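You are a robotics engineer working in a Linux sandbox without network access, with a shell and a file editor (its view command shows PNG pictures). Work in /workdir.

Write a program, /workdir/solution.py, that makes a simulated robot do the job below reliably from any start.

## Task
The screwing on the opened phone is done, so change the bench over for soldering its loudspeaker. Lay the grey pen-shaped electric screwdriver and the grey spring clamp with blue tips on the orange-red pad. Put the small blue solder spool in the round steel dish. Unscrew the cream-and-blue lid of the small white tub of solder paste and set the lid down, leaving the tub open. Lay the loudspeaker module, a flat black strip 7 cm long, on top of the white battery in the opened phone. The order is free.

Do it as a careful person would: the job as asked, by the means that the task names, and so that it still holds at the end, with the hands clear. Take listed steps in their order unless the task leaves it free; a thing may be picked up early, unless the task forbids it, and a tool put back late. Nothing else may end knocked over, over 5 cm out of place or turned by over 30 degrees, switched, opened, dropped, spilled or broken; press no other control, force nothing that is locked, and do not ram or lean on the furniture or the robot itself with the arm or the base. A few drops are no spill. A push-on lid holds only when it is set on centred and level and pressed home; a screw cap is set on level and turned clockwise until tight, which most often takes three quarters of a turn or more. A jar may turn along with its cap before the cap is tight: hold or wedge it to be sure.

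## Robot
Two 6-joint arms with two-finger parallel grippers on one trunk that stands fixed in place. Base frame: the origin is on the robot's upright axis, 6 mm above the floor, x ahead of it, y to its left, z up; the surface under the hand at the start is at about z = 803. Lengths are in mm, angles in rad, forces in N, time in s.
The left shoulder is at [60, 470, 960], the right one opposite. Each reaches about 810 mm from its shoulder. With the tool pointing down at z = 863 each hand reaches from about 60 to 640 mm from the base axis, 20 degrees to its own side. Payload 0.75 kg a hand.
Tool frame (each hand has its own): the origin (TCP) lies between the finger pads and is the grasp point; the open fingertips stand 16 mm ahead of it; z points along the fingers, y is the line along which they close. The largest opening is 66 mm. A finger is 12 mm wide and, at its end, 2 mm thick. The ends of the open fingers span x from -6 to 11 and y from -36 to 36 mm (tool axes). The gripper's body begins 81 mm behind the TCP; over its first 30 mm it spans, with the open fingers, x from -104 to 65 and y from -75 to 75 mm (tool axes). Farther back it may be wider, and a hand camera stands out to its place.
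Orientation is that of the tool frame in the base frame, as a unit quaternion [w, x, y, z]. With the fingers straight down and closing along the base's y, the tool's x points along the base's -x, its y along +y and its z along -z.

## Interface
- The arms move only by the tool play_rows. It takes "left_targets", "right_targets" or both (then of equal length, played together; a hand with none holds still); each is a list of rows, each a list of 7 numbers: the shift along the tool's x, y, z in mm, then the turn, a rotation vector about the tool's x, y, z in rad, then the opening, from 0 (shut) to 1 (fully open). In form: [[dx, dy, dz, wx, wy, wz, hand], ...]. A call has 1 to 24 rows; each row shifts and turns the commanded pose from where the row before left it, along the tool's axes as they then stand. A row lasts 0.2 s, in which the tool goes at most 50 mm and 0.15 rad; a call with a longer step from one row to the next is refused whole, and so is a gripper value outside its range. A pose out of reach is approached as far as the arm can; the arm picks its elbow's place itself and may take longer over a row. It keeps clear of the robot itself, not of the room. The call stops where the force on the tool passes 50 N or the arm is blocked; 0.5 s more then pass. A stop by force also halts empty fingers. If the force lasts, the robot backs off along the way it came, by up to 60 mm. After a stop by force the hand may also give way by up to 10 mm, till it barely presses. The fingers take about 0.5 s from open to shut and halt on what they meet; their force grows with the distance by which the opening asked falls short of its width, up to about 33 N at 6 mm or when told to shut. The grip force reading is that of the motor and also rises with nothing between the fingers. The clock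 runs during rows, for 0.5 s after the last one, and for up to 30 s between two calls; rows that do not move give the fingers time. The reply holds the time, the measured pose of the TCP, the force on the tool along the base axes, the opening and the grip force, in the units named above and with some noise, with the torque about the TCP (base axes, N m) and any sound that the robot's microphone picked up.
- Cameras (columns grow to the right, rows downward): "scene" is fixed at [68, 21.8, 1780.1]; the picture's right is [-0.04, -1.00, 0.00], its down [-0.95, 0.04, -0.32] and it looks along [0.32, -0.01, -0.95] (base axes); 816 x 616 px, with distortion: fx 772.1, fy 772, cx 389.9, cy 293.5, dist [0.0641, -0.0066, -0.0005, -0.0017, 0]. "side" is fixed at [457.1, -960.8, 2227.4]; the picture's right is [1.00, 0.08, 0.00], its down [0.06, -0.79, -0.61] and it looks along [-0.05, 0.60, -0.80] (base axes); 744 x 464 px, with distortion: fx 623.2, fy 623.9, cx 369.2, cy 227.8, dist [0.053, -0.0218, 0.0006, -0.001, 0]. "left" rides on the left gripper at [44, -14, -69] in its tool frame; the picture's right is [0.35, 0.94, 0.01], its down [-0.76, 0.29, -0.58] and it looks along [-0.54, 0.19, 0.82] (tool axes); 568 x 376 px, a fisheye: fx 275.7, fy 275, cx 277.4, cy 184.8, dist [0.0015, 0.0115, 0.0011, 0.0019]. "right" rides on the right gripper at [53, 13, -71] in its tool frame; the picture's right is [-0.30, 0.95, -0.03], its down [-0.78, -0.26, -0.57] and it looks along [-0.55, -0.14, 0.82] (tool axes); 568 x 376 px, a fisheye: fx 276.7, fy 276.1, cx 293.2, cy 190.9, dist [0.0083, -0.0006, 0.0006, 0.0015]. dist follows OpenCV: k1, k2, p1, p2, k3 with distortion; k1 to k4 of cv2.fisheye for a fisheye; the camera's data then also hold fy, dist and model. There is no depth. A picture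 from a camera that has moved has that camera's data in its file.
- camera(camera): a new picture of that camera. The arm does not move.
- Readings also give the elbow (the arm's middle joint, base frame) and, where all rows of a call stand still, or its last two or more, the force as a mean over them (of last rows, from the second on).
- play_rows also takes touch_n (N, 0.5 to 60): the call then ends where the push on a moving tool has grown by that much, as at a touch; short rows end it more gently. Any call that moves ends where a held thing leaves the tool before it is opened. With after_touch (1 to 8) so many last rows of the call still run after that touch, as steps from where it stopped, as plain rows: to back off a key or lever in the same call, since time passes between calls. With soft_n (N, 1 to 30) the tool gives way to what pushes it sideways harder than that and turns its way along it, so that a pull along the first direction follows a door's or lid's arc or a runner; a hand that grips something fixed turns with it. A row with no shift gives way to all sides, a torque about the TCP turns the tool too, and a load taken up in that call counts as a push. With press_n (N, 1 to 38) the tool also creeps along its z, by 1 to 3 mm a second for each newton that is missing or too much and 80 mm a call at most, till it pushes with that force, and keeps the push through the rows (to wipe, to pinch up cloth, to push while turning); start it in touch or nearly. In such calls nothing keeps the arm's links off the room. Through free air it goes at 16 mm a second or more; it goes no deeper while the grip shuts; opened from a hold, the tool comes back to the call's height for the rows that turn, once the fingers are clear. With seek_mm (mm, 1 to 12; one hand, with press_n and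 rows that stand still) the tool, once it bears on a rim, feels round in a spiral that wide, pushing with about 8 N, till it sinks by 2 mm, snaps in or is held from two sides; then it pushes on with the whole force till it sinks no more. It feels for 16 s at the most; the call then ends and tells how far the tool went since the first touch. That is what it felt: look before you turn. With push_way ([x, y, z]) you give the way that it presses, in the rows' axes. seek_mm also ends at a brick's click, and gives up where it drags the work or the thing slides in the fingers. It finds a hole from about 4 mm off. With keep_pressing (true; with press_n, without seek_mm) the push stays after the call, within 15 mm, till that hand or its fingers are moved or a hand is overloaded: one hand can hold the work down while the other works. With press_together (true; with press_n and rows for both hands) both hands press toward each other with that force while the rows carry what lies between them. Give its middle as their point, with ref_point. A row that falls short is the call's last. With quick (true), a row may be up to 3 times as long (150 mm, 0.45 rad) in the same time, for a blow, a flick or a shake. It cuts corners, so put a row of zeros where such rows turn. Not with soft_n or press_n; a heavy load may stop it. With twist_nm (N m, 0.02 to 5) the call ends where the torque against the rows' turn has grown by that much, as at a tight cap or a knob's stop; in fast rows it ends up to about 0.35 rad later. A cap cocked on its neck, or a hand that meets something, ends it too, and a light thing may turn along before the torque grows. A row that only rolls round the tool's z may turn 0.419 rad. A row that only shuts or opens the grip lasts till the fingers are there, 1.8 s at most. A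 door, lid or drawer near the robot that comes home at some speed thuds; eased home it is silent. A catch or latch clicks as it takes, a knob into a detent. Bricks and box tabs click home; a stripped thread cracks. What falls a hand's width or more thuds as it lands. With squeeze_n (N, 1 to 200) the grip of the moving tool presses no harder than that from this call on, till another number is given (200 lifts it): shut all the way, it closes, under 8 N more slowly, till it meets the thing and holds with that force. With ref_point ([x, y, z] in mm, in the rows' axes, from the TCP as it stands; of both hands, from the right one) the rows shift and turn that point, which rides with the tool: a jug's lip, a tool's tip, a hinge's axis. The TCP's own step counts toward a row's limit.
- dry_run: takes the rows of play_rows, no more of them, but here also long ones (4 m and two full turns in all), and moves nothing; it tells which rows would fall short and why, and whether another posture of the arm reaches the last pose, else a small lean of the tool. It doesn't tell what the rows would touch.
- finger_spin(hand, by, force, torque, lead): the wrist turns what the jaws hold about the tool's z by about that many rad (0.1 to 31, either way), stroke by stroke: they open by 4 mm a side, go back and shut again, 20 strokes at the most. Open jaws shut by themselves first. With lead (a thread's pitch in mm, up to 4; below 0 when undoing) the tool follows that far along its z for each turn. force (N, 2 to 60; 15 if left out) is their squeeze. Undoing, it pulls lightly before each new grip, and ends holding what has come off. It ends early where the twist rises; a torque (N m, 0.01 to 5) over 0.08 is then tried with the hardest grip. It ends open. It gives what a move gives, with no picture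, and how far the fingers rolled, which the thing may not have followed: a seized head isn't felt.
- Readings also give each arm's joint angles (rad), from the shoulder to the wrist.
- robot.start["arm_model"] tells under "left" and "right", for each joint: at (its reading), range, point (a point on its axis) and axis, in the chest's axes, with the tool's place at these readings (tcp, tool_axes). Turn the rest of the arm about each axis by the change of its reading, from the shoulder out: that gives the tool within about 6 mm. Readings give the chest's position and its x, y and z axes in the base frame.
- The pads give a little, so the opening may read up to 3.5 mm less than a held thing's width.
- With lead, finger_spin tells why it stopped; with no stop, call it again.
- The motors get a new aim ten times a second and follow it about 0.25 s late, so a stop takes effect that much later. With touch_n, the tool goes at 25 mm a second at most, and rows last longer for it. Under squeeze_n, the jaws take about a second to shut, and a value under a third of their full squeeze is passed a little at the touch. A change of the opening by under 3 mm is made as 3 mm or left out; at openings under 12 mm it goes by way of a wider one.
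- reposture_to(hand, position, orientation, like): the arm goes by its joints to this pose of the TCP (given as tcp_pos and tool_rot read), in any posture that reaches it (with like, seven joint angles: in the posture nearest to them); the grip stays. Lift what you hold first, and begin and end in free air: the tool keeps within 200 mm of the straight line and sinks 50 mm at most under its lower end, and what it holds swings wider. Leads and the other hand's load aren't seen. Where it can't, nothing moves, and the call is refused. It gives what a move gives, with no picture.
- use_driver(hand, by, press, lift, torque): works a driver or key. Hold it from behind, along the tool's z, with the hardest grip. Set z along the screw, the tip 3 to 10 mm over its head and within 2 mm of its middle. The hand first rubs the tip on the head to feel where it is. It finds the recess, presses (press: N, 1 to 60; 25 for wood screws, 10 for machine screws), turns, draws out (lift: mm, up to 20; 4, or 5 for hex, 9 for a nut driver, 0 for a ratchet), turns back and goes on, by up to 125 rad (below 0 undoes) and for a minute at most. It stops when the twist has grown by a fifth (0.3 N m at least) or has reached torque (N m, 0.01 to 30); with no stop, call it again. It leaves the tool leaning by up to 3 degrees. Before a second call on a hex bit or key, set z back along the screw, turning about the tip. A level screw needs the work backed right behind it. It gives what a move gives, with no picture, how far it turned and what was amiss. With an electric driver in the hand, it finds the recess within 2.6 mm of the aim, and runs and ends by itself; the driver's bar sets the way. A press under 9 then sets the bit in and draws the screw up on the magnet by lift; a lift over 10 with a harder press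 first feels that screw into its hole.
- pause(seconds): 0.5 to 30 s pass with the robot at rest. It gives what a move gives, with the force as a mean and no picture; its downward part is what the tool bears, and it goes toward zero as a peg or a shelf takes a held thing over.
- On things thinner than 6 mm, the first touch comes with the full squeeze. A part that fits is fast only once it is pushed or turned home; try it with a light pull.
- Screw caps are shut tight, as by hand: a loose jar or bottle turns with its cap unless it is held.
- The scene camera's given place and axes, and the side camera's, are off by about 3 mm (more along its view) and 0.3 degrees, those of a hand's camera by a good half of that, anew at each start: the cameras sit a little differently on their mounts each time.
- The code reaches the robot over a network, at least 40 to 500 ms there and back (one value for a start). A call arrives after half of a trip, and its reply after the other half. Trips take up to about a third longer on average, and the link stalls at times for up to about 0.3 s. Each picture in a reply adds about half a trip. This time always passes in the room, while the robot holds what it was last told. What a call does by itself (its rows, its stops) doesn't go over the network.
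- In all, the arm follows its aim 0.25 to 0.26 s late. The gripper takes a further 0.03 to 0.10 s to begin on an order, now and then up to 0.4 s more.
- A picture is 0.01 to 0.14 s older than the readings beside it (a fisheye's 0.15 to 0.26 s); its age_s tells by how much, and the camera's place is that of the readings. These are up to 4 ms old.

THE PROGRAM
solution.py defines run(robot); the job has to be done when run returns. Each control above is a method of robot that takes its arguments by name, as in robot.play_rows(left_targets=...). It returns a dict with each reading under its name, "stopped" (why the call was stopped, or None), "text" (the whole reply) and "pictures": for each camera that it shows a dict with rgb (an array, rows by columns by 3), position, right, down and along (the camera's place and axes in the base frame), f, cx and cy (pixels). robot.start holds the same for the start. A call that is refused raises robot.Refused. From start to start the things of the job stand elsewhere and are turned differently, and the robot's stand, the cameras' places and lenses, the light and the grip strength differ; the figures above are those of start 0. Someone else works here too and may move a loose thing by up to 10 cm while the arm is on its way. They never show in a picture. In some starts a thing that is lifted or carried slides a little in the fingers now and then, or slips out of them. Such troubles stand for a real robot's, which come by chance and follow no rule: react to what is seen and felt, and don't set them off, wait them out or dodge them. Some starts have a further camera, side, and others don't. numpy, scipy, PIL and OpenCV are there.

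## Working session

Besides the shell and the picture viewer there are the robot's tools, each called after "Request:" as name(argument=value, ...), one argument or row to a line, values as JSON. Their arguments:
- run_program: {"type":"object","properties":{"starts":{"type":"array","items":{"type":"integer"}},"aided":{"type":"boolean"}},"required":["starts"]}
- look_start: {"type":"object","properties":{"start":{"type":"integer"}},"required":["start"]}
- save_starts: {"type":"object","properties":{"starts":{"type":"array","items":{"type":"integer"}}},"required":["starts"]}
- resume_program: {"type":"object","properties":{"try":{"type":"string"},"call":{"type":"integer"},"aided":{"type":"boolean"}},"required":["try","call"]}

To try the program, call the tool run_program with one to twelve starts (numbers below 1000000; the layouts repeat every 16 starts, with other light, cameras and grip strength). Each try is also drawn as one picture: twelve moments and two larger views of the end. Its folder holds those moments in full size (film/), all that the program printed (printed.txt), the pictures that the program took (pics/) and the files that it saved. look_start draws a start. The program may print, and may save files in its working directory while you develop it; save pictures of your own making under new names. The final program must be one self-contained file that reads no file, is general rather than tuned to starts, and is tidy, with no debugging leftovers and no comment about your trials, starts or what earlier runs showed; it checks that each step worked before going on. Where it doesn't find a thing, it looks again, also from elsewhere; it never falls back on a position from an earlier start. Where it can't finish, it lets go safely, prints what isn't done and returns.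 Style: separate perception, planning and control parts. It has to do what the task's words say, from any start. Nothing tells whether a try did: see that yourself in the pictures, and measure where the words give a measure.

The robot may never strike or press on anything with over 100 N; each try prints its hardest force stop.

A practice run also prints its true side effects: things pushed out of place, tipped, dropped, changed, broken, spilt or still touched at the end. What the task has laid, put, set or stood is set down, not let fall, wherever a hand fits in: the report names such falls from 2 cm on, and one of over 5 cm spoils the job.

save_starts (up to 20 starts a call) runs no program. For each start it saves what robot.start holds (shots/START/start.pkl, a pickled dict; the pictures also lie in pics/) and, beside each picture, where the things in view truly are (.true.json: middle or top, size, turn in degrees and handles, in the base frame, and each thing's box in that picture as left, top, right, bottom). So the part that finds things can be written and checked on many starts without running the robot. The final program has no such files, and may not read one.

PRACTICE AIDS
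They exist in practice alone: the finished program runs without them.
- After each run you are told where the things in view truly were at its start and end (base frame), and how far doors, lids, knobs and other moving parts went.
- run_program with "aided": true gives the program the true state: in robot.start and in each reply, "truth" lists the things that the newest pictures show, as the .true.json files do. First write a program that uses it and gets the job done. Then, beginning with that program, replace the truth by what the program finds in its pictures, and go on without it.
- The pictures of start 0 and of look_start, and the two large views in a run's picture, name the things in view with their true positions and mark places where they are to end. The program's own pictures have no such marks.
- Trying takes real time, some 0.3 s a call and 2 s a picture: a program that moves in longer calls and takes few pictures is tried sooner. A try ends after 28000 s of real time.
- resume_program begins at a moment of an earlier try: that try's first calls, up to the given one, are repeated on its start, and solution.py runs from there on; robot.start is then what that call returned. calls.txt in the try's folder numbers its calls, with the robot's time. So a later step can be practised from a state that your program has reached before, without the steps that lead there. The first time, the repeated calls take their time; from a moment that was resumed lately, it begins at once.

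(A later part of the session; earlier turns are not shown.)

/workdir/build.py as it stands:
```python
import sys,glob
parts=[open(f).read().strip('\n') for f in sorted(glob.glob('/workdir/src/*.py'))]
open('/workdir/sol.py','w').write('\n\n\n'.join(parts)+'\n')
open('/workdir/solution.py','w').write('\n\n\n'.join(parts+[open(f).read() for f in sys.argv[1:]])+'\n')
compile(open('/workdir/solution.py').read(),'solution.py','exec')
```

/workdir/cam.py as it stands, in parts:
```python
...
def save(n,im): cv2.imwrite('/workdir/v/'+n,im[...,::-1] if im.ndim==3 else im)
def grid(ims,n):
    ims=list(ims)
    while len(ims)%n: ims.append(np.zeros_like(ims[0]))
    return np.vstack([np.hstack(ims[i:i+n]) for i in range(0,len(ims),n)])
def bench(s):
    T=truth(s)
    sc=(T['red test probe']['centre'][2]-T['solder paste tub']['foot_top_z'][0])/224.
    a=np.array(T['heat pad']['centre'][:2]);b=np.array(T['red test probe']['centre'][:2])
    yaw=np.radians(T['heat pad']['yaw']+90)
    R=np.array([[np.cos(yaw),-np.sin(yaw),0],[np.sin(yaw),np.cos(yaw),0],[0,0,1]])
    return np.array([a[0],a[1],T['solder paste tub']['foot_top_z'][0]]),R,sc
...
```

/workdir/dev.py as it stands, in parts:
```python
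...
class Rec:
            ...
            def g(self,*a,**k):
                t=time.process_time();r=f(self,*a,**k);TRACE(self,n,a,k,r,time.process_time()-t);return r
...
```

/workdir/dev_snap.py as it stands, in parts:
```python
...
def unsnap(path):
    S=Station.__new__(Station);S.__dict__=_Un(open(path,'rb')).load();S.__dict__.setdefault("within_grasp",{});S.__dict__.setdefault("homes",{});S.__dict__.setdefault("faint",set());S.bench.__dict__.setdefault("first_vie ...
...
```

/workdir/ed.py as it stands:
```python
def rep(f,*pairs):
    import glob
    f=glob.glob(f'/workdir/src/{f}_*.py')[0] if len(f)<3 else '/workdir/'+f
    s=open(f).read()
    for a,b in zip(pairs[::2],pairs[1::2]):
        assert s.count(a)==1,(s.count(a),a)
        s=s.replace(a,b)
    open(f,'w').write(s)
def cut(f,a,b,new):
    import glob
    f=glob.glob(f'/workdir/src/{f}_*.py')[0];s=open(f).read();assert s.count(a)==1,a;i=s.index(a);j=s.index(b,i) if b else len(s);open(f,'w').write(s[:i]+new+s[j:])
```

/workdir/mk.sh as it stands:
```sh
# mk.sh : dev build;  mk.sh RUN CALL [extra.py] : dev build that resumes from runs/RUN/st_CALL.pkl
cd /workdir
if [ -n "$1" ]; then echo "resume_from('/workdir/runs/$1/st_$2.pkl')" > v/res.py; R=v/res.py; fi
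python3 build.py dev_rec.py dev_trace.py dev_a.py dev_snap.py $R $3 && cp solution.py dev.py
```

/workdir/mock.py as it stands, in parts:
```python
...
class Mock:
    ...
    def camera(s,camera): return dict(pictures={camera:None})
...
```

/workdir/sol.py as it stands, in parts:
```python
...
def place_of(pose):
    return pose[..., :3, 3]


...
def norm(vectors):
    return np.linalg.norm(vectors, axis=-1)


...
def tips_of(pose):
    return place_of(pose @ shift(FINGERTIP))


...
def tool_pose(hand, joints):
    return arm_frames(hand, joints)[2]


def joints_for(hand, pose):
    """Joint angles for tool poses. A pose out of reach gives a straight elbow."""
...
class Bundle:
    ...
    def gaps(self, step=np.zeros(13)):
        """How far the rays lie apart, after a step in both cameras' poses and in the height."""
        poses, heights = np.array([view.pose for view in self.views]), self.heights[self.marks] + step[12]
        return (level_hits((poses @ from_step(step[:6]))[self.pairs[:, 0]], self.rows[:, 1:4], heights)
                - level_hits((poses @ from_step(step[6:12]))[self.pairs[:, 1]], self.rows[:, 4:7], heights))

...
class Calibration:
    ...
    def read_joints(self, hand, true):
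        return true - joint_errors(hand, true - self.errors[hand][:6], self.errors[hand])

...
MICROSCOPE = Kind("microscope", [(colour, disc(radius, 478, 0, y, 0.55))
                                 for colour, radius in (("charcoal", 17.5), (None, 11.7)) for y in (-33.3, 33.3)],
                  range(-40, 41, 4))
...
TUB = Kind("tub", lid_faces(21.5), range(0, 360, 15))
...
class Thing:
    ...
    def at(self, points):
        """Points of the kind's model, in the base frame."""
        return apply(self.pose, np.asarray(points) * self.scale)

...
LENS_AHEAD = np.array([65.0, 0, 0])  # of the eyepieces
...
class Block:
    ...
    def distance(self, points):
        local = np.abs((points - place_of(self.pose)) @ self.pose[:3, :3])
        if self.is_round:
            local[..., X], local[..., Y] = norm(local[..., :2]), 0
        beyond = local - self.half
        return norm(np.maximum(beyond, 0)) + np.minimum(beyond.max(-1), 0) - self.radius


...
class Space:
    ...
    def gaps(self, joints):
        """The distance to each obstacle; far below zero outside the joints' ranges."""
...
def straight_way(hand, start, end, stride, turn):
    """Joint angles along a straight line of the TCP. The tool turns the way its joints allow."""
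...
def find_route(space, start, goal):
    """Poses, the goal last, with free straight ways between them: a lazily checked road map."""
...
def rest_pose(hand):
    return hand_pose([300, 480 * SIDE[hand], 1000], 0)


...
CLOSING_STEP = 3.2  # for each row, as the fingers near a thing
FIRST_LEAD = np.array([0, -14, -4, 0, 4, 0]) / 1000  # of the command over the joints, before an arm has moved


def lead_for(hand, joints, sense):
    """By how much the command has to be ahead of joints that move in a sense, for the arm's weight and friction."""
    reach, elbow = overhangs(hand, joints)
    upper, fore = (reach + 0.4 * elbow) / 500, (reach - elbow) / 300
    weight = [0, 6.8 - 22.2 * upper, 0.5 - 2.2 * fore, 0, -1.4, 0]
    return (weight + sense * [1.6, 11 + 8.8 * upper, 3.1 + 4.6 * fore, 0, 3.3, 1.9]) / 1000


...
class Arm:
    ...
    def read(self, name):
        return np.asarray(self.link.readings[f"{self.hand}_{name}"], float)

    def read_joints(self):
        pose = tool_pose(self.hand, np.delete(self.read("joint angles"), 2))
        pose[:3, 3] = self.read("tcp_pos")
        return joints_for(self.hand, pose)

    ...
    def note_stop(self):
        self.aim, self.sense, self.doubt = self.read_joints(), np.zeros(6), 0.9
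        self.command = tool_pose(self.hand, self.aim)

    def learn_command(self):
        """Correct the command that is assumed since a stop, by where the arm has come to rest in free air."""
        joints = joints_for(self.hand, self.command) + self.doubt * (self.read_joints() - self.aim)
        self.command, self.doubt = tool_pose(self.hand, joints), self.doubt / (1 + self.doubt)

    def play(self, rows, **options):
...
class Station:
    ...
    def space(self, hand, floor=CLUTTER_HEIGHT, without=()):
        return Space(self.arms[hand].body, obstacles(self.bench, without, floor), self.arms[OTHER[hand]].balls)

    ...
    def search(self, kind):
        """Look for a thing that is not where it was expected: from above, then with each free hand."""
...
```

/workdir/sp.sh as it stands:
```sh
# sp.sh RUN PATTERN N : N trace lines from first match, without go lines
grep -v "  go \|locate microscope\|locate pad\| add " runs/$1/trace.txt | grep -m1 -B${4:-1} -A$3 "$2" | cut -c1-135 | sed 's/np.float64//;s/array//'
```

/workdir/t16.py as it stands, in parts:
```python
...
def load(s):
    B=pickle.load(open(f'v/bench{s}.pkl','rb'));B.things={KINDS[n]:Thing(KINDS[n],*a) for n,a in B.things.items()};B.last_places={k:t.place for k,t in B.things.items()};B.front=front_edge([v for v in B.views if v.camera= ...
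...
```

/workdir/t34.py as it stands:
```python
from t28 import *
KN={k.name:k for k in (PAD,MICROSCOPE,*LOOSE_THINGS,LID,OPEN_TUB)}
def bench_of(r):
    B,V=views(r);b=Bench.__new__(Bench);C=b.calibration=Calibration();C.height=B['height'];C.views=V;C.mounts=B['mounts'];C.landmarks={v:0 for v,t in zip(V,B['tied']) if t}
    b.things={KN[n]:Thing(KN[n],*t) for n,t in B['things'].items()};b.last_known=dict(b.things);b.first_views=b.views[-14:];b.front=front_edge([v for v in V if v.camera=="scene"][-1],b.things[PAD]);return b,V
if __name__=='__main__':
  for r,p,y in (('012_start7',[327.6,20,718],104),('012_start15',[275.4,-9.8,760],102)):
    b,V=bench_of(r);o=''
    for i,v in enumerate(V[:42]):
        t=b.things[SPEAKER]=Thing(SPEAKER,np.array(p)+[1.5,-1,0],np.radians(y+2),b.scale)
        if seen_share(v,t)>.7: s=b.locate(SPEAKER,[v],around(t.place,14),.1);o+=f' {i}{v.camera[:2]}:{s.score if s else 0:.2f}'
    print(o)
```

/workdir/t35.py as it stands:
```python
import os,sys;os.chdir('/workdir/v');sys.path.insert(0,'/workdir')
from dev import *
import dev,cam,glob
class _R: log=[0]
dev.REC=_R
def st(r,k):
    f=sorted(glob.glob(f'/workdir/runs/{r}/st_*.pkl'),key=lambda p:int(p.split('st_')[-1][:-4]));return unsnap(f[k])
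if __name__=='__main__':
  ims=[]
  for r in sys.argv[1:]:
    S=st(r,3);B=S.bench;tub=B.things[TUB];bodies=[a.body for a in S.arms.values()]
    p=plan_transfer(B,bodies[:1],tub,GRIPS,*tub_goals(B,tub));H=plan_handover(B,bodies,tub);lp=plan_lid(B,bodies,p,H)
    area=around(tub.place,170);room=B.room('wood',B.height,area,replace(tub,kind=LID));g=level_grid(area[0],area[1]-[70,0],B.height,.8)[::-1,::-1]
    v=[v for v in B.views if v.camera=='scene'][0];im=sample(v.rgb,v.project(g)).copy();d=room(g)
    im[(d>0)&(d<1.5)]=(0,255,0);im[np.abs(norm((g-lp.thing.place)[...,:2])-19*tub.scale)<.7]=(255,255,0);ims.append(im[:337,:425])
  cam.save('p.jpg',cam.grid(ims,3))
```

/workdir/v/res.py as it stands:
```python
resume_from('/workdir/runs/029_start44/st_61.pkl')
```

```bash
cd /workdir && export OMP_NUM_THREADS=1 && cat src/a_geometry.py | sed -n 1,155p | grep -n "def \|^[A-Z_]* =" ; cat > t61.py <<'E'
from t34 import *
np.set_printoptions(precision=1,suppress=True,linewidth=170)
L=log('034_start73')
print(np.array(L[144][1]['right_targets'])[:5]*[1,1,1,100,100,100,1])
b,V=bench_of('034_start73');B=pickle.load(open('runs/034_start73/bench.pkl','rb'));print(B.keys())
print(L[144][2]['text'][-600:])
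E
python3 t61.py
```

```text
18:HANDS = ("left", "right")
19:SIDE = {"left": 1, "right": -1}
43:UP = np.array([0.0, 0.0, 1.0])
44:UPPER_ARM = np.array([59.55, 0.0, 300.0])
45:FOREARM = 300.0
46:WRIST_TO_TCP = 199.7
47:FULL_OPENING = 66.0
48:FINGERTIP = np.array([2.5, 0.0, 16.0])  # midway between the fingers' ends, in tool axes
49:FINGER_HALF_WIDTH = 6.0
51:JOINT_LOW = np.array([-2.9, -1.7, 0.40, -2.85, 0.28, -2.88])
52:JOINT_HIGH = np.array([2.9, 1.16, 3.0, 2.85, 2.1, 2.88])
55:def spin(axis, angle):
66:def shift(offset):
74:def turned_about(places, yaws):
79:def from_step(step):
87:def step_between(first, second):
93:def place_of(pose):
97:def yaw_of(pose):
101:def apply(pose, points):
106:def norm(vectors):
110:def hand_pose(tips, yaw, pitch=0.0):
115:def tips_of(pose):
119:def shoulder_of(hand):
123:def arm_frames(hand, joints):
133:def tool_pose(hand, joints):
137:def joints_for(hand, pose):
154:def within_range(joints):
[[  3.5   3.2 -16.9   0.    0.4   2.6   1. ]
 [  3.7   3.2 -16.9   0.    0.6   2.7   1. ]
 [  3.9   3.1 -16.8   0.1   0.8   2.7   1. ]
 [  4.2   3.1 -16.8   0.1   1.    3.2   1. ]
 [  4.5   3.  -16.7   0.2   1.2   2.8   1. ]]
dict_keys(['views', 'tied', 'height', 'mounts', 'errors', 'things'])
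74, -0.394]
right_force: [-12.3, -13.6, 3.8]
right_torque: [0.36, 0.45, 0.34]
right_gripper_width: 65.5
right_grip_force: 0.1
right_joint angles: [0.953, 0.871, 0.0, 1.398, 1.564, 0.675, -1.984]
right_elbow: [214.8, -252.1, 1108.0]
right joints allow a turn about the tool's z of: [5.061, -1.047]
chest position: [0.0, -0.1, 960.0]
chest axes: [[1.0, -0.0001, 0.0], [0.0001, 1.0, 0.0], [0.0, 0.0, 1.0]]
stops so far: 1, the hardest at 55 N
stopped in row 3 (right hand): the force on the tool passed its limit at 55 N (the readings are from after the stop); the commanded pose is now the measured one
```

```bash
cd /workdir && export OMP_NUM_THREADS=1 && ls runs/034_start73/ && cat dev_snap.py && cat > t61.py <<'E'
from t35 import *
import pickle
np.set_printoptions(precision=1,suppress=True,linewidth=170)
L=pickle.load(open('/workdir/runs/034_start73/log.pkl','rb'))
S=unsnap('/workdir/runs/034_start73/st_145.pkl');a=S.arms['right'];B=S.bench
print('needle',B.things[MICROSCOPE].at(LENS_AHEAD+[-45,-9,148]))
for i in (109,112,115,133,134,136,143,144,145,216,275):
    S.link.readings=L[i][2];sp=S.space('right',2,[TUB]);g=sp.gaps(a.joints);c,r=a.balls;k=(sp.blocks[3].distance(c)-r).argmin()
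    print(i,tips_of(a.pose),g[:6],k,c[k],r[k])
S.link.readings=L[143][2];sp=S.space('right');R=find_route(sp,a.pose,rest_pose('right'));print([place_of(p) for p in R])
print(sp.gaps(straight_way('right',a.pose,R[0],6,.06))[:14,:5].T)
E
python3 t61.py
```

```text
bench.pkl
calls.txt
film
film.png
follow.pkl
log.pkl
pics
printed.txt
solution.py
st_145.pkl
st_171.pkl
st_40.pkl
st_58.pkl
st_77.pkl
st_94.pkl
trace.txt
class _Pk(pickle.Pickler):
    def persistent_id(s,o):
        if isinstance(o,Kind): return ('K',[k for k,v in globals().items() if v is o][0])
        if isinstance(o,Rec): return ('R',0)
        if isinstance(o,type) and globals().get(o.__name__) is o and o.__module__==Kind.__module__: return ('K',o.__name__)
class _Un(pickle.Unpickler):
    def persistent_load(s,p): return globals()[p[1]] if p[0]=='K' else globals().get('REC')
View.__getstate__=lambda s:{k:v for k,v in s.__dict__.items() if k!='shades'}
SNAPPED=set()
def snap(S):
    n=len(REC.log)-1
    if n not in SNAPPED and len(SNAPPED)<9:
        SNAPPED.add(n)
        with open(f'st_{n}.pkl','wb') as f: _Pk(f).dump(S.__dict__)
def unsnap(path):
    S=Station.__new__(Station);S.__dict__=_Un(open(path,'rb')).load();S.__dict__.setdefault("within_grasp",{});S.__dict__.setdefault("homes",{});S.__dict__.setdefault("faint",set());S.bench.__dict__.setdefault("first_views",S.bench.views[-14:]);S.bench.__dict__.setdefault("last_known",dict(S.bench.things));[a.__dict__.setdefault("doubt",0.) for a in S.arms.values()];S.bench.__dict__.setdefault("front",front_edge([v for v in S.bench.views if v.camera=="scene"][0],S.bench.things[PAD]));return S
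_wt=work_through
def work_through(S,step):
    if not step.is_done(S): snap(S);P('STEP',step.words)
    _wt(S,step)
def resume_from(path):
    def init(s,r): ST.append(s);s.__dict__=unsnap(path).__dict__
    Station.__init__=init;Station.survey=lambda s:None
needle [411.3  72.6 859.6]
109 [345.9  94.3 794.6] [99.6 48.8 54.3 20.1 34.4 43.8] 54 [389.4  46.8 839.6] 17.0
112 [341.6 122.5 776.1] [94.8 45.  52.8 20.8 30.3 57.2] 15 [400.1  46.3 833.5] 16.0
115 [338.7 156.1 761.5] [92.  49.5 52.8 26.4 31.3 75.1] 15 [397.3  80.1 818.9] 16.0
133 [336.2 157.1 758.2] [89.6 53.2 56.  29.8 34.6 77.6] 15 [395.   81.9 816.5] 16.0
134 [339.8 130.9 789. ] [93.2 47.9 53.7  7.  29.9 52.1] 15 [398.3  55.2 847. ] 16.0
136 [340.5 128.9 789.6] [93.5 46.  53.9  8.3 30.6 50. ] 15 [398.9  52.7 847. ] 16.0
143 [340.5 128.8 790.2] [85.3 46.6 53.1  7.7 29.7 50. ] 15 [398.9  52.9 848. ] 16.0
144 [311.1 117.8 795.1] [61.1 70.1 66.9 26.8 40.3 67.6] 56 [384.8  47.2 837.4] 14.0
145 [300.8 107.5 798.5] [53.4 76.4 73.2 35.6 47.3 75.4] 56 [376.1  38.8 841.2] 14.0
216 [345.5  93.1 793.4] [98.4 49.5 54.8 21.6 35.1 44.8] 54 [389.2  45.7 838.5] 17.0
275 [346.2  92.4 793.6] [99.  49.5 54.8 21.6 35.2 44.5] 54 [389.8  44.9 838.8] 17.0
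[array([ 302.5, -480. , 1016. ])]
[[85.3 84.8 84.4 84.1 83.8 83.6 83.5 83.4 83.5 83.6 83.8 84.1 84.4 84.9]
 [46.6 46.8 47.3 48.1 49.2 50.6 52.2 54.  56.  58.3 60.7 63.3 66.1 69. ]
 [53.1 53.3 53.9 55.  56.5 57.8 58.8 59.3 60.2 61.4 63.1 65.1 67.4 70. ]
 [ 7.7 10.9  9.5  9.2 10.2 12.2 15.2 18.8 23.  27.6 32.4 37.5 41.2 44.8]
 [29.7 30.7 32.3 33.  33.5 33.6 34.3 35.6 37.5 39.9 42.8 46.  49.6 53.5]]
```

```bash
cd /workdir; cat > solution.py <<'E'
import pickle,numpy as np
def run(robot):
    L=pickle.load(open('/workdir/runs/034_start73/log.pkl','rb'))
    rows=np.array(L[144][1]['right_targets'])
    robot.camera(camera='scene');robot.camera(camera='right')
    for row in rows[:4]:
        for k in range(3):
            r=robot.play_rows(right_targets=[[*(row[:6]/3).tolist(),1]]+[[0]*6+[1]]*2)
            print(r['right_tcp_pos'],r['right_force'],r['right_torque'],r['right_joint angles'][0],r['stopped'])
            if r['stopped'] or np.linalg.norm(r['right_force'])>42: break
        else: continue
        break
    robot.camera(camera='scene');robot.camera(camera='right')
    try: robot.camera(camera='side')
    except Exception as e: print(e)
E
```

```text
(no output)
```

Request:
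resume_program(
  try="034_start73",
  call=143,
  aided=true,
)

```text
start 73: the program ran to its end; ended at 418 s after 10 calls; force stops 1, the hardest at 50 N; side effects: red probe is still touched; picture: runs/035_start73/film.png
truly, at the start (base frame, mm): electric screwdriver middle [430.0, -87.0, 737.0], turned -76.0 degrees; heat pad middle [542.0, -8.0, 742.0], turned -84.0 degrees; solder spool middle [344.0, 109.0, 741.0], turned 122.0 degrees; parts dish top [348.0, 295.0, 730.0], turned -88.0 degrees; solder paste tub middle [363.0, 181.0, 736.0], turned -91.0 degrees; loudspeaker module middle [382.0, 72.0, 730.0], turned 6.0 degrees; phone battery middle [367.0, -15.0, 735.0], turned -80.0 degrees; spring clamp middle [380.0, -226.0, 733.0], turned 4.0 degrees; red test probe middle [409.0, 69.0, 928.0], turned 96.0 degrees; microscope head middle [448.0, 82.0, 1043.0], slid to -0.0 (shut -19.0, open 19.0); focus knob middle [519.0, 126.0, 1043.0], turned to -0.0 degrees (shut -150.0, open 150.0); tub lid middle [363.0, 181.0, 746.0], turned -91.0 degrees; flat screwdriver middle [441.0, 290.0, 752.0], turned -80.0 degrees; hex bolt middle [428.0, 187.0, 734.0], turned -76.0 degrees; plastic washer middle [399.0, 166.0, 729.0], turned -72.0 degrees; sprung jaw middle [446.0, 246.0, 740.0], slid to -0.0 (shut 0.0, open 14.0)
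truly, at the end (base frame, mm): electric screwdriver middle [541.0, -3.0, 751.0], turned -131.0 degrees; heat pad middle [541.0, -7.0, 742.0], turned -84.0 degrees; solder spool middle [344.0, 284.0, 745.0], turned 146.0 degrees; parts dish top [349.0, 292.0, 730.0], turned -87.0 degrees; solder paste tub middle [364.0, 175.0, 736.0], turned -87.0 degrees; loudspeaker module middle [382.0, 72.0, 730.0], turned 6.0 degrees; phone battery middle [367.0, -15.0, 735.0], turned -80.0 degrees; spring clamp middle [567.0, -44.0, 748.0], turned -122.0 degrees; tub lid middle [364.0, 175.0, 746.0], turned -87.0 degrees; small circuit board middle [414.0, 127.0, 729.0], turned -13.0 degrees; plastic washer middle [399.0, 166.0, 729.0], turned -72.0 degrees; wire offcut middle [403.0, 192.0, 729.0], turned -129.0 degrees; sim tray middle [439.0, 50.0, 738.0], turned 24.0 degrees; opened phone middle [369.0, -27.0, 735.0], turned -80.0 degrees; hex bolt middle [431.0, 190.0, 733.0], turned -83.0 degrees; red test probe middle [397.0, 55.0, 935.0], turned -130.0 degrees
truly, parts that move: microscope head slides from -19 (shut) to 19 (open) mm: -0 at the start, -0 to -0 on the way, -0 at the end; focus knob turns from -150 (shut) to 150 (open) degrees: -0 at the start, -0 to -0 on the way, -0 at the end; sprung jaw slides from 0 (shut) to 14 (open) mm: -0 at the start, -0 to -0 on the way, -0 at the end; tighten button slides from 0 (shut) to 1 (open) mm: -0 at the start, -0 to -0 on the way, -0 at the end; loosen button slides from 0 (shut) to 1 (open) mm: -0 at the start, -0 to -0 on the way, -0 at the end; screwdriver bit turns from 0 (shut) to 360 (open) degrees: -0 at the start, -0 to -0 on the way, 0 at the end; spray trigger turns from 0 (shut) to 22 (open) degrees: -0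 at the start, -0 to -0 on the way, -0 at the end; pliers arm turns from 0 (shut) to 28 (open) degrees: -0 at the start, -0 to -0 on the way, -0 at the end
[343.5, 111.3, 809.9] [8.3, 13.2, -10.5] [-0.2, -0.28, -0.28] 0.93 None
[336.3, 108.9, 811.0] [11.8, 24.0, -14.4] [-0.59, -0.16, 0.31] 0.935 None
[327.7, 106.2, 811.9] [10.2, 29.4, -16.7] [-0.77, 0.08, 0.74] 0.942 None
[321.2, 104.5, 812.7] [10.0, 35.6, -18.8] [-1.0, 0.16, 1.1] 0.948 None
[310.8, 103.8, 814.9] [-10.7, -8.6, 2.3] [-0.17, 0.15, 0.02] 0.958 stopped in row 3 (right hand): the force on the tool passed its limit at 50 N (the readings are from after the stop); the commanded pose is now the measured one
```

```bash
cd /workdir && sh mk.sh; ls runs/035_start73/pics | head -20; python3 - <<'E'
import glob,cv2,numpy as np,cam
fs=sorted(glob.glob('runs/035_start73/pics/*.png'))[-5:];print(fs)
ims=[]
for f in fs:
    im=cv2.imread(f)[...,::-1]
    if 'scene' in f: im=im[230:400,230:487]
    if 'side' in f: im=im[130:280,240:467]
    ims.append(cv2.resize(np.ascontiguousarray(im),(568,376),interpolation=cv2.INTER_CUBIC))
cam.save('p.jpg',cam.grid([np.clip(255*(i/255.)**.7,0,255).astype(np.uint8) for i in ims],2))
E
```

```text
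179_scene.json
179_scene.png
180_right.json
180_right.png
186_scene.json
186_scene.png
187_right.json
187_right.png
188_side.json
188_side.png
['runs/035_start73/pics/179_scene.png', 'runs/035_start73/pics/180_right.png', 'runs/035_start73/pics/186_scene.png', 'runs/035_start73/pics/187_right.png', 'runs/035_start73/pics/188_side.png']
```

View /workdir/v/p.jpg

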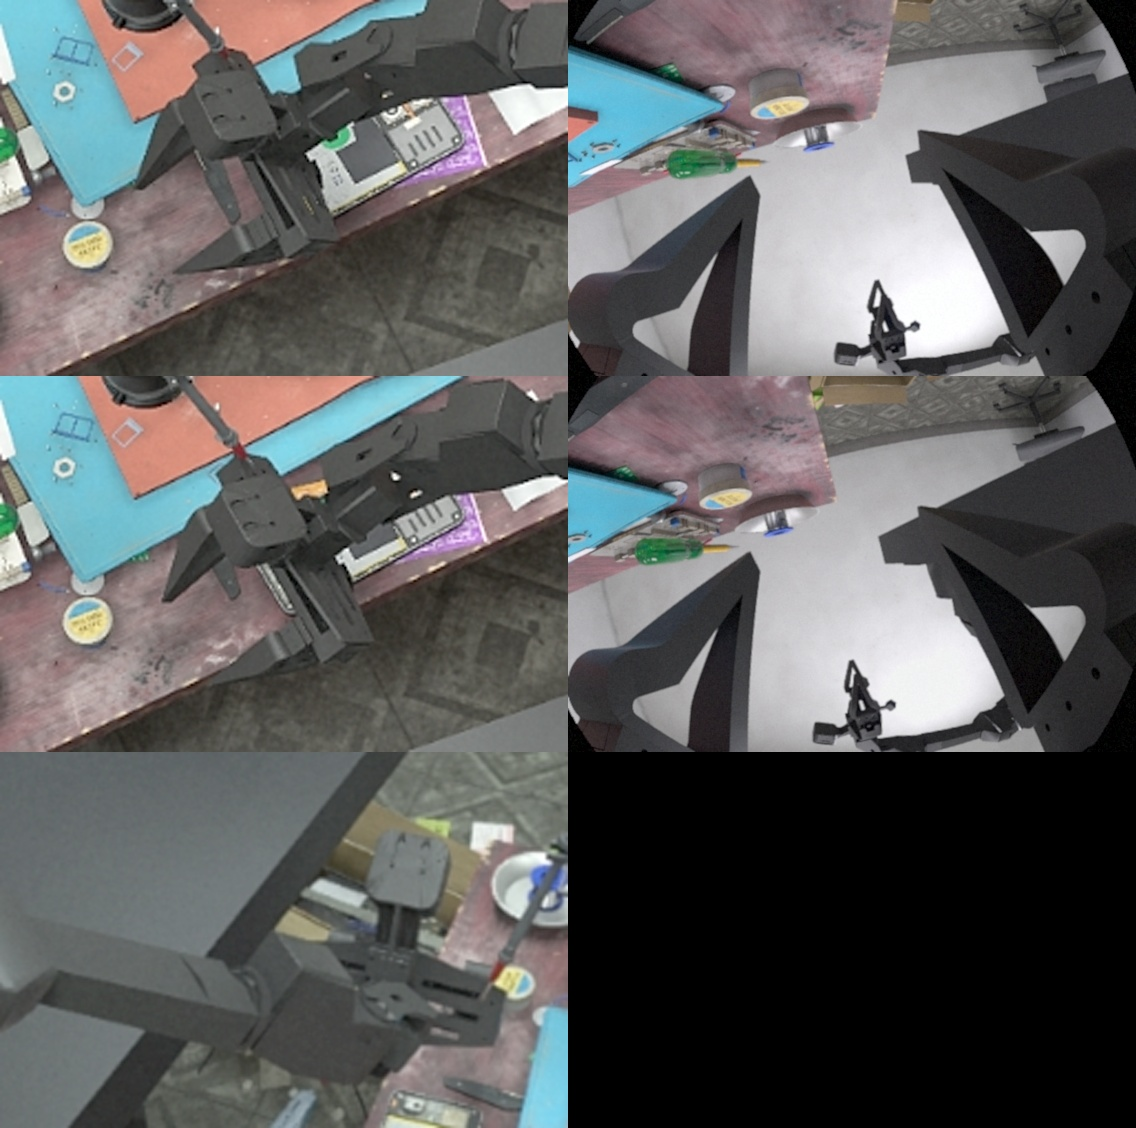

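```bash
cd /workdir; python3 - <<'E'
import glob,re
for f in sorted(glob.glob('runs/0*/trace.txt')):
    L=open(f).read().split('\n')
    for i,l in enumerate(L):
        if 'TROUBLE stopped' in l:
            o=f.split('/')[1]+' '+l.split()[0]+' '+re.search(r'\((\w+) hand',l)[1][0]+(' slip' if 'left the tool' in l else ' force')
            for h in 'lr':
                g=[]
                for m in L[i+1:]:
                    if 'TROUBLE stopped' in m or len(g)==3: break
                    if f' go {h} ' in m: g.append(m.split()[0]+re.sub(r'\s+',' ',m[m.index('['):]))
                o+=f' | {h} '+' '.join(g)
            print(o)
E
grep -n "def go" -A8 dev_trace.py dev_a.py | head -30; cat t27.py | head -60
```

```text
017_start25 85 r slip | l 101[0.8 2.2 0.8] 105[0.7 0.6 0.7] 106[1.3 0.8 0.8] | r 87[2.1 0.3 5.5] 88[-0.9 -0.4 0.1] 90[1.3 1.2 4.5]
018_start19 68 r slip | l 114[1.7 2.8 0.4] 118[1.3 0.8 0. ] 119[ 1.6 0.6 -0.5] | r 71[2. 1. 5.] 75[0.2 0.6 2. ] 76[0.1 0.8 0.9]
018_start23 92 r slip | l 109[ 0.8 2.5 -0. ] 113[2.5 0.1 0.6] 114[-0.9 1.8 -1.2] | r 94[1.5 3.5 4.8] 95[-1.4 0.9 -0.7] 97[ 0.2 -1.6 2.3]
021_start30 86 r slip | l 105[1.6 3.7 1.8] 109[ 0.9 1.5 -0.1] 110[0.6 0.4 0.1] | r 88[1. 0.9 4.6] 89[ 0.9 -0.5 1.7] 91[1.1 1.4 3.7]
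021_start33 69 r slip | l 131[ 1.2 2.2 -0.2] 135[1. 2. 0.7] 136[-0. -0.2 -0. ] | r 71[ 1.2 1.9 10.2] 72[0. 0. 5.4] 73[0. 0. 5.4]
024_start30 130 r slip | l 170[1.1 2.5 0.3] 174[-0.3 0.7 0.3] 175[ 0.1 -0.1 0.9] | r 132[1.9 1.9 6.4] 133[1.9 0.1 4. ] 135[-0.4 -0.2 -1. ]
025_start34 168 l slip | l 170[ 2.4 -2.8 8.7] 171[-1.4 0.8 2.2] 175[-1.2 -1.9 -0.5] | r 177[ 4.3 -2.3 -2. ] 181[-0.1 -1.6 0.7]
025_start36 169 l force | l 172[ 0.8 -1.3 5.7] 173[ 0.3 -0.8 3.8] 176[-2.3 2.8 -6.5] | r 201[ 1.4 -4.2 0.7] 205[0.3 0. 2.1] 206[-0.1 0.3 2.1]
025_start37 196 l slip | l 198[-3.1 -1.4 -2.4] | r 
025_start37 199 r slip | l 204[-2.2 -2. 2.3] 208[ 1.5 1.1 -2.1] 211[1. 0. 0.6] | r 206[-3.5 0.9 -0.4]
029_start44 72 r slip | l 114[1.6 2.3 3.5] 118[0.9 0.7 1.4] 119[-0.2 0.5 1. ] | r 75[ 4.3 -0.2 9.6] 76[ 2.5 -0.7 6. ] 79[-3.7 1.9 -3.9]
029_start45 108 l slip | l 111[-1.6 -1.6 1.8] 114[ 1.8 3.2 -1.7] 118[ 0.9 2. -0.6] | r 126[ 4. -2. -2.1] 127[ 1.1 -0.7 -0.5] 130[ 0.3 -0.5 0.2]
032_start44 10 r slip | l  | r 12[2.5 1.7 9.5] 13[0.7 0.2 2.7] 15[-0. -1.1 -0.3]
034_start73 124 l slip | l 125[ 1.5 -2.5 5.6] 127[ 1.2 -1.4 2.2] 128[ 2. -1. 1.8] | r 134[ 0.3 3.2 12. ] 135[ 1. 1.9 11.6] 136[-0. -0.8 1. ]
034_start73 144 r force | l  | r 
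034_start73 145 r force | l 149[ 2.9 4.1 -1.2] 153[-1.5 -1. 1.3] 154[ 0.8 -0.6 1.5] | r 147[-3.3 1.6 -2.7] 185[ 5.8 -3. -2.1] 186[ 2. -0.9 -0.7]
034_start73 202 l slip | l 203[ 3.4 -3.5 4. ] 205[ 1.2 -1.5 2.5] 206[ 1.1 -2.3 1.7] | r 212[ 0.4 2.5 10.4] 213[0.2 1.9 9.7] 214[-2.2 -0.7 -4.6]
034_start75 108 l slip | l 111[ 0.3 -1.2 1. ] 115[-0.5 3.8 -1.6] 118[-0.7 1.1 -1.2] | r 129[ 2.1 -3.6 -0.4] 130[ 1.4 -0.3 1.3] 133[0.6 0.7 0.8]
dev_a.py:15:def go(s,route,stride):
dev_a.py-16-    _go(s,route,stride);P('  go',s.hand[0],tips_of(s.pose)-tips_of(route[-1]))
dev_a.py-17-Arm.go=go
dev_a.py-18-_si=Station.__init__;ST=[]
dev_a.py-19-def si(s,r): ST.append(s);_si(s,r)
dev_a.py-20-Station.__init__=si
dev_a.py-21-_ti=Trouble.__init__
dev_a.py-22-def ti(s,*a): P('TROUBLE',*a);_ti(s,*a)
dev_a.py-23-Trouble.__init__=ti
from t23 import *
import pickle
A={k:v[0] for k,v in pickle.load(open('v/raw.pkl','rb')).items() if len(v[0])>10}
def loads(q):
    f,w,t=arm_frames('left',q);sh=shoulder_of('left')
    reach=norm((place_of(w)+60*t[...,:3,Z]-sh)[...,:2]);el=UPPER_ARM[X]*np.cos(q[...,1])+UPPER_ARM[Z]*np.sin(q[...,1])
    return (reach+.4*el)/500,(reach-el)/300
K=list(A);M=[(k,o) for k in K for o in A[k]]
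def leads(x):
    out=[]
    for k,o in M:
        W=shift(x[3*K.index(k):][:3])@o['way'];J=joints_for(k[1],W);out.append(J)
    return out
J=leads(np.tile([0,0,5.],len(K)))
def final_run(j):
    # signed travel since the last reversal
    d=np.diff(j,axis=0);out=[]
    for c in d.T:
        c=c[np.abs(c)>1e-5][::-1]
        if not len(c): out.append(0);continue
        n=np.argmax(np.r_[np.sign(c)!=np.sign(c[0]),True]);out.append(c[:n].sum())
    return np.array(out)
F=np.array([final_run(j) for j in J]);ok=np.abs(F)>[.015,.06,.03,.03,.03,.03];S=np.sign(F)
Q=np.array([o['q'] for k,o in M]);G1,G2=loads(Q);TAU=np.array([o['tau'] for k,o in M])
E=np.array([o['way'][-1] for k,o in M]);ki=np.array([K.index(k) for k,o in M]);left=np.array([k[1]=='left' for k,o in M])
def lead(x):
    W=shift(x.reshape(-1,3)[ki])@E;return (np.where(left[:,None],joints_for('left',W),joints_for('right',W))-Q)*1e3
def model(p):
    return np.c_[S[:,0]*p[0],p[1]+p[2]*G1+S[:,1]*(p[3]+p[4]*G1),p[5]+p[6]*G2+S[:,2]*(p[7]+p[8]*G2),S[:,3]*p[9],S[:,4]*p[10]+p[12],S[:,5]*p[11]]
def f(z): return np.r_[((lead(z[13:])-model(z[:13]))*ok*[1,1,1,.4,.7,.4]).ravel(),z[[1,5]]*.3]
z=least_squares(f,np.r_[np.zeros(13),np.tile([0,0,5.],len(K))],loss='soft_l1').x
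print(z[:13]);print(z[13:].reshape(-1,3))
R=lead(z[13:])-model(z[:13])
for j in range(6): r=R[ok[:,j],j];print(j,len(r),r.std().round(1),np.percentile(r,[5,25,50,75,95]))
if len(sys.argv)>1:
  np.set_printoptions(precision=0)
  for n,(k,o) in enumerate(M):
    if k==K[int(sys.argv[1])]: print(o['i'],'F',np.clip(F[n,:5]*1e3,-99,99),'R',np.where(ok[n],R[n],np.nan)[:5],'tau',TAU[n,1:3]*10,int(G1[n]*100),int(Q[n,4]*100))
clean=(Q[:,4]>.55)&(TAU[:,1]<1.2+1.3*G1)&(np.abs(TAU[:,0])<.6)&np.array([not(o['g']>28 and o['i']>90 and k[1]=='left') for k,o in M])
ok&=clean[:,None]
z=least_squares(f,z,loss='soft_l1').x
print(z[:13]);print(z[13:].reshape(-1,3).T)
R=lead(z[13:])-model(z[:13])
for j in range(6): r=R[ok[:,j],j];print(j,len(r),r.std().round(1),np.percentile(r,[5,25,50,75,95]),[ (R[m,j]*S[m,j]).mean().round(1) for k in range(len(K)) for m in [ok[:,j]&(ki==k)]])
# play-operator prediction
p=z[:13];Es=[]
for n,(k,o) in enumerate(M):
    if not clean[n]: continue
    W=joints_for(k[1],shift(z[13:].reshape(-1,3)[ki[n]])@o['way']);q=o['q0']
    for w in W[1:]:
        g1,g2=loads(w);c=np.array([0,p[1]+p[2]*g1,p[5]+p[6]*g2,0,p[12],0])/1e3;b=np.abs([p[0],p[3]+p[4]*g1,p[7]+p[8]*g2,p[9],p[10],p[11]])/1e3
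        q=np.clip(q,w-c-b,w-c+b)
    Es.append(np.r_[tips_of(tool_pose(k[1],o['q']))-tips_of(tool_pose(k[1],q)),len(W)<7])
Es=np.array(Es)
for m in (0,1): e=Es[Es[:,3]==m,:3];print(m,len(e),e.mean(0),e.std(0),np.percentile(norm(e),[50,75,90,100]))
idx=np.flatnonzero(clean);pr=[(a,a+1) for a in range(len(idx)-1) if idx[a+1]==idx[a]+1 and ki[idx[a]]==ki[idx[a+1]]]
d=np.array([norm(place_of(tool_pose(M[idx[b]][0][1],Q[idx[b]]))-place_of(tool_pose(M[idx[a]][0][1],Q[idx[a]]))) for a,b in pr]);pr=np.array(pr)
for lo,hi in((0,3),(3,10),(10,50),(50,999)):
    m=(d>=lo)&(d<hi);a,b=Es[pr[m,0],:3],Es[pr[m,1],:3];k=(a*b).sum()/(a*a).sum();print(lo,hi,m.sum(),'k',round(k,2),b.std(0),(b-k*a).std(0),(b-a).std(0))
```

```bash
cd /workdir && python3 - <<'E'
from ed import *
rep('g','''        self.command = tool_pose(self.hand, self.aim)

''','''        self.command = tool_pose(self.hand, self.aim + KEPT_LEAD * lead_for(self.hand, self.aim, self.sense))

''','''        joints = joints_for(self.hand, self.command) + self.doubt * (self.read_joints() - self.aim)
        self.command, self.doubt = tool_pose(self.hand, joints), self.doubt / (1 + self.doubt)
''','''        error = self.doubt * (self.read_joints() - self.aim)
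        self.command = tool_pose(self.hand, joints_for(self.hand, self.command) + error)
        self.aim, self.doubt = self.aim + error, self.doubt / (1 + self.doubt)
''','''before an arm has moved
''','''before an arm has moved
KEPT_LEAD = 0.6  # the share of the lead for its weight that an arm keeps through a stop
''')
E
cat v/x2.py; echo; cat v/x4.py; sh mk.sh 034_start73 94
```

```text
STEPS=STEPS[:2]
ROUNDS=1

STEPS=STEPS[:4]
ROUNDS=1
```

Request:
resume_program(
  try="034_start73",
  call=94,
  aided=true,
)

```text
start 73: the program ran to its end; ended at 662 s after 139 calls; force stops 0; side effects: none; picture: runs/036_start73/film.png
truly, at the start (base frame, mm): electric screwdriver middle [430.0, -87.0, 737.0], turned -76.0 degrees; heat pad middle [542.0, -8.0, 742.0], turned -84.0 degrees; solder spool middle [344.0, 109.0, 741.0], turned 122.0 degrees; parts dish top [348.0, 295.0, 730.0], turned -88.0 degrees; solder paste tub middle [363.0, 181.0, 736.0], turned -91.0 degrees; loudspeaker module middle [382.0, 72.0, 730.0], turned 6.0 degrees; phone battery middle [367.0, -15.0, 735.0], turned -80.0 degrees; spring clamp middle [380.0, -226.0, 733.0], turned 4.0 degrees; red test probe middle [409.0, 69.0, 928.0], turned 96.0 degrees; microscope head middle [448.0, 82.0, 1043.0], slid to -0.0 (shut -19.0, open 19.0); focus knob middle [519.0, 126.0, 1043.0], turned to -0.0 degrees (shut -150.0, open 150.0); tub lid middle [363.0, 181.0, 746.0], turned -91.0 degrees; flat screwdriver middle [441.0, 290.0, 752.0], turned -80.0 degrees; hex bolt middle [428.0, 187.0, 734.0], turned -76.0 degrees; plastic washer middle [399.0, 166.0, 729.0], turned -72.0 degrees; sprung jaw middle [446.0, 246.0, 740.0], slid to -0.0 (shut 0.0, open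 14.0)
truly, at the end (base frame, mm): electric screwdriver middle [541.0, -3.0, 751.0], turned -131.0 degrees; heat pad middle [541.0, -7.0, 742.0], turned -84.0 degrees; solder spool middle [344.0, 284.0, 745.0], turned 146.0 degrees; parts dish top [349.0, 292.0, 730.0], turned -87.0 degrees; solder paste tub middle [362.0, 180.0, 736.0], turned 80.0 degrees; loudspeaker module middle [365.0, -13.0, 739.0], turned 69.0 degrees; phone battery middle [369.0, -16.0, 735.0], turned -80.0 degrees; spring clamp middle [567.0, -44.0, 748.0], turned -122.0 degrees; spray trigger middle [402.0, -405.0, 739.0], turned to -0.0 degrees (shut 0.0, open 22.0); alcohol sprayer middle [411.0, -364.0, 743.0], turned 8.0 degrees; parts dish middle [349.0, 292.0, 738.0], turned -87.0 degrees; long driver bit middle [372.0, -316.0, 730.0], turned -30.0 degrees; cotton bud middle [391.0, -305.0, 730.0], turned -21.0 degrees; 9 V battery middle [524.0, -516.0, 751.0], turned -119.0 degrees; pliers arm middle [510.0, -443.0, 732.0], turned to -0.0 degrees (shut 0.0, open 28.0); orange pliers middle [504.0, -435.0, 731.0], turned 2.0 degrees
truly, parts that move: microscope head slides from -19 (shut) to 19 (open) mm: -0 at the start, -0 to -0 on the way, -0 at the end; focus knob turns from -150 (shut) to 150 (open) degrees: -0 at the start, -0 to -0 on the way, -0 at the end; sprung jaw slides from 0 (shut) to 14 (open) mm: -0 at the start, -0 to -0 on the way, -0 at the end; tighten button slides from 0 (shut) to 1 (open) mm: -0 at the start, -0 to -0 on the way, -0 at the end; loosen button slides from 0 (shut) to 1 (open) mm: -0 at the start, -0 to -0 on the way, -0 at the end; screwdriver bit turns from 0 (shut) to 360 (open) degrees: -0 at the start, -0 to -0 on the way, 0 at the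 end; spray trigger turns from 0 (shut) to 22 (open) degrees: -0 at the start, -0 to -0 on the way, -0 at the end; pliers arm turns from 0 (shut) to 28 (open) degrees: -0 at the start, -0 to -0 on the way, -0 at the end
Trying to open the tub and set its lid down: stopped in row 6 (left hand): the held thing left the tool; the commanded pose is now the measured one.
The bench is changed over.
```

```bash
cd /workdir && awk '/TROUBLE/{f=1} f' runs/036_start73/trace.txt | cut -c1-130 | head -24; grep -h "rel\|holder" runs/036_start73/trace.txt; grep -h "approach loud\|'loudspeaker')" runs/03[34]*/trace.txt | cut -c1-100 | sed 's/np.float64//; s/approach loudspeaker//; s/goal.*//' | paste - - | head -30
```

```text
37 TROUBLE stopped in row 6 (left hand): the held thing left the tool; the commanded pose is now the measured one
38   go l [ 0.8 -0.9  2. ]
41   go l [ 0.7  2.2 -1.7]
42   go l [ 0.1 -0.8  4.4]
43   go l [-0.5 -1.1 -0.7]
43  move l 1 [335.7 164.  782.2] miss [-0.5 -1.1 -0.7] 0.4 F [ 1.  -0.2  4.9] w 46.2
44   go l [-1.1  1.5 -1. ]
45   go l [-0.9  0.8 -1.4]
45  move l 1 [336.2 158.4 769.6] miss [-0.9  0.8 -1.4] 0.4 F [-7.9  8.7  5.5] w 46.2
46  grip (np.float64(34.11187670926454), 200, 'tub') 32.5 32.9 [337.1 156.9 770.3]
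48   go r [-1.3  1.   3.2]
48  move r 1 [338.7 126.9 779.6] miss [-1.3  1.   3.2] 0.7 F [ 11.9  16.6 -11.7] w 48.7
49   go r [ 0.4 -0.6  1.3]
49  move r 1 [345.6  93.2 797.2] miss [ 0.4 -0.6  1.3] 0.2 F [ 12.   16.2 -11.1] w 48.7
51   go r [-3.7 -0.9 -2.6]
51  move r 1 [ 296.3 -480.9  997.4] miss [-3.7 -0.9 -2.6] 1.1 F [ 4.1  1.4 -7.8] w 48.7
52   go l [ 0.2 -0.8  0.1]
52  move l 1 [361.7 180.1 759. ] miss [ 0.2 -0.8  0.1] 0.3 F [-10.5  12.1   2.1] w 32.5
53   go l [ 0.7 -1.8  3.1]
55   go l [-0.2  0.2  0.5]
55  move l 1 [361.2 179.9 776.8] miss [-0.2  0.2  0.5] 0.3 F [-0.3  0.8 -9.2] w 44.5
56 set_down 
58   go l [-0.4 -1.2 -1.2]
58  move l 1 [299.6 478.8 998.8] miss [-0.4 -1.2 -1.2] 0.3 F [ 1.3 -1.8 -8.6] w 65.5
29 holder [5.5 1.2 0.5]
36  rel [-0.7 -0.5 17.9] 32.2 29.7
81 holder [ 4.7  1.  -0.4]
87  rel [-1.8  0.5 16. ] 32.2 29.7
88  rel [-4.9 -1.3 24.3] 32.2 29.7
165  left cost 56 [-14.    4.   -4.2] yaw -1 pitch 4 	170  grip ((16.980150218337606), 12, 'loudspeaker') 14.6 10.3 [291.3  95.6 794.9]
173  left cost 94 [-12.7   4.   -3.7] yaw -1 pitch 4 	178  grip ((15.415690477264267), 12, 'loudspeaker') 13.3 11.3 [369.4  75.6 727.4]
175  left cost 63 [-14.4   1.3  -4.3] yaw -1 pitch 4 	180  grip ((17.45156159379977), 12, 'loudspeaker') 15.1 10.7 [340.5  84.4 804.7]
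169  left cost 112 [-20.3   1.3  -3.8] yaw -1 pitch 4 	174  grip ((15.683310103328072), 12, 'loudspeaker') 11.6 11.4 [381.7  41.4 717.2]
165  left cost 57 [-14.5   1.3  -4.3] yaw -1 pitch 4 	170  grip ((17.566962219219246), 12, 'loudspeaker') 14.8 10.3 [348.8  52.1 817.4]
168  left cost 67 [-14.1   1.3  -4.2] yaw -1 pitch 4 	174  grip ((17.13317698057217), 12, 'loudspeaker') 14.9 11.6 [342.2 131.9 798. ]
179  left cost 93 [-16.7   4.   -3.8] yaw 9 pitch 4 	184  grip ((15.725124978875577), 12, 'loudspeaker') 12.6 12.1 [327.8 118.  735.1]
197  left cost 182 [ 0.   1.3 -3.8] yaw -1 pitch 4 	205  grip ((15.712076823814987), 12, 'loudspeaker') 16.0 10.5 [302.5  30.9 743.8]
170  left cost 74 [-13.    4.   -3.9] yaw -1 pitch 4 	176  grip ((15.830946079506363), 12, 'loudspeaker') 13.8 10.0 [288.   76.5 750. ]
178  right cost 1 [-0.   1.3 -4.3] yaw -1 pitch 0 	198  right cost 1 [-0.   1.3 -4. ] yaw 179 pitch 0 
215  right cost 1 [ 0.   1.3 -4.2] yaw 179 pitch 0 	273  left cost 155 [-8.2  1.3 -4.3] yaw -1 pitch 4 
279  grip ((17.349611010042167), 12, 'loudspeaker') 16.0 9.8 [367.2  86.  803.5]	170  left cost 83 [-13.7   4.   -4.1] yaw -1 pitch 4 
176  grip ((16.67966601089696), 12, 'loudspeaker') 14.3 9.1 [306.2 103.9 775.5]	164  left cost 95 [-13.1   4.   -3.9] yaw -1 pitch 4 
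170  grip ((15.934714876086499), 12, 'loudspeaker') 13.8 9.7 [322.   36.8 742.4]	175  left cost 59 [-14.4   1.3  -4.3] yaw -1 pitch 4 
181  grip ((17.440522500487607), 12, 'loudspeaker') 15.6 9.5 [328.7  79.3 816.8]	163  left cost 77 [-14.3   1.3  -4.3] yaw -1 pitch 4 
168  grip ((17.33851938584521), 12, 'loudspeaker') 14.9 11.0 [342.8  -0.  797. ]	178  left cost 74 [-14.4   4.   -4.3] yaw -1 pitch 4 
184  grip ((17.53144601531886), 12, 'loudspeaker') 15.1 10.8 [379.7  88.1 813.7]	170  right cost 239 [-24.1   1.3  -3.7] yaw -11 pitch 4 
176  grip ((15.182835439635177), 12, 'loudspeaker') 11.1 9.8 [352.2 -10.6 698.3]	167  left cost 82 [-12.6   4.   -3.7] yaw -1 pitch 4 
172  grip ((15.338056169531136), 12, 'loudspeaker') 13.2 11.6 [333.9 106.3 709.6]	164  left cost 57 [-14.    1.3  -4.2] yaw -1 pitch 4 
170  grip ((16.993940754266973), 12, 'loudspeaker') 14.4 10.4 [291.4  92.8 794.2]	151  left cost 106 [-13.    4.   -3.8] yaw -1 pitch 4 
157  grip ((15.77985583760449), 12, 'loudspeaker') 13.7 9.9 [371.7  76.5 727.4]	164  left cost 56 [-14.6   4.   -4.3] yaw -1 pitch 4 
169  grip ((17.687169559569423), 12, 'loudspeaker') 14.5 9.6 [337.6  86.2 806.1]	183  left cost 122 [-19.8   4.   -3.7] yaw 9 pitch 4 
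188  grip ((15.335409251988015), 12, 'loudspeaker') 12.0 9.7 [382.3  46.  718. ]	167  left cost 62 [-14.5   1.3  -4.3] yaw -1 pitch 4 
172  grip ((17.62859314965251), 12, 'loudspeaker') 15.1 9.8 [351.3  49.8 817.1]	169  left cost 65 [-14.    1.3  -4.2] yaw -1 pitch 4 
174  grip ((17.02584465700103), 12, 'loudspeaker') 14.8 10.3 [342.1 131.6 797.2]	175  left cost 73 [-16.7   1.3  -3.8] yaw -1 pitch 4 
181  grip ((15.73643264087637), 12, 'loudspeaker') 12.7 10.0 [327.7 113.  735.6]	168  left cost 64 [-14.    1.3  -4.2] yaw -1 pitch 4 
173  grip ((17.058061180647147), 12, 'loudspeaker') 14.7 10.6 [358.8  87.7 802.5]	
```

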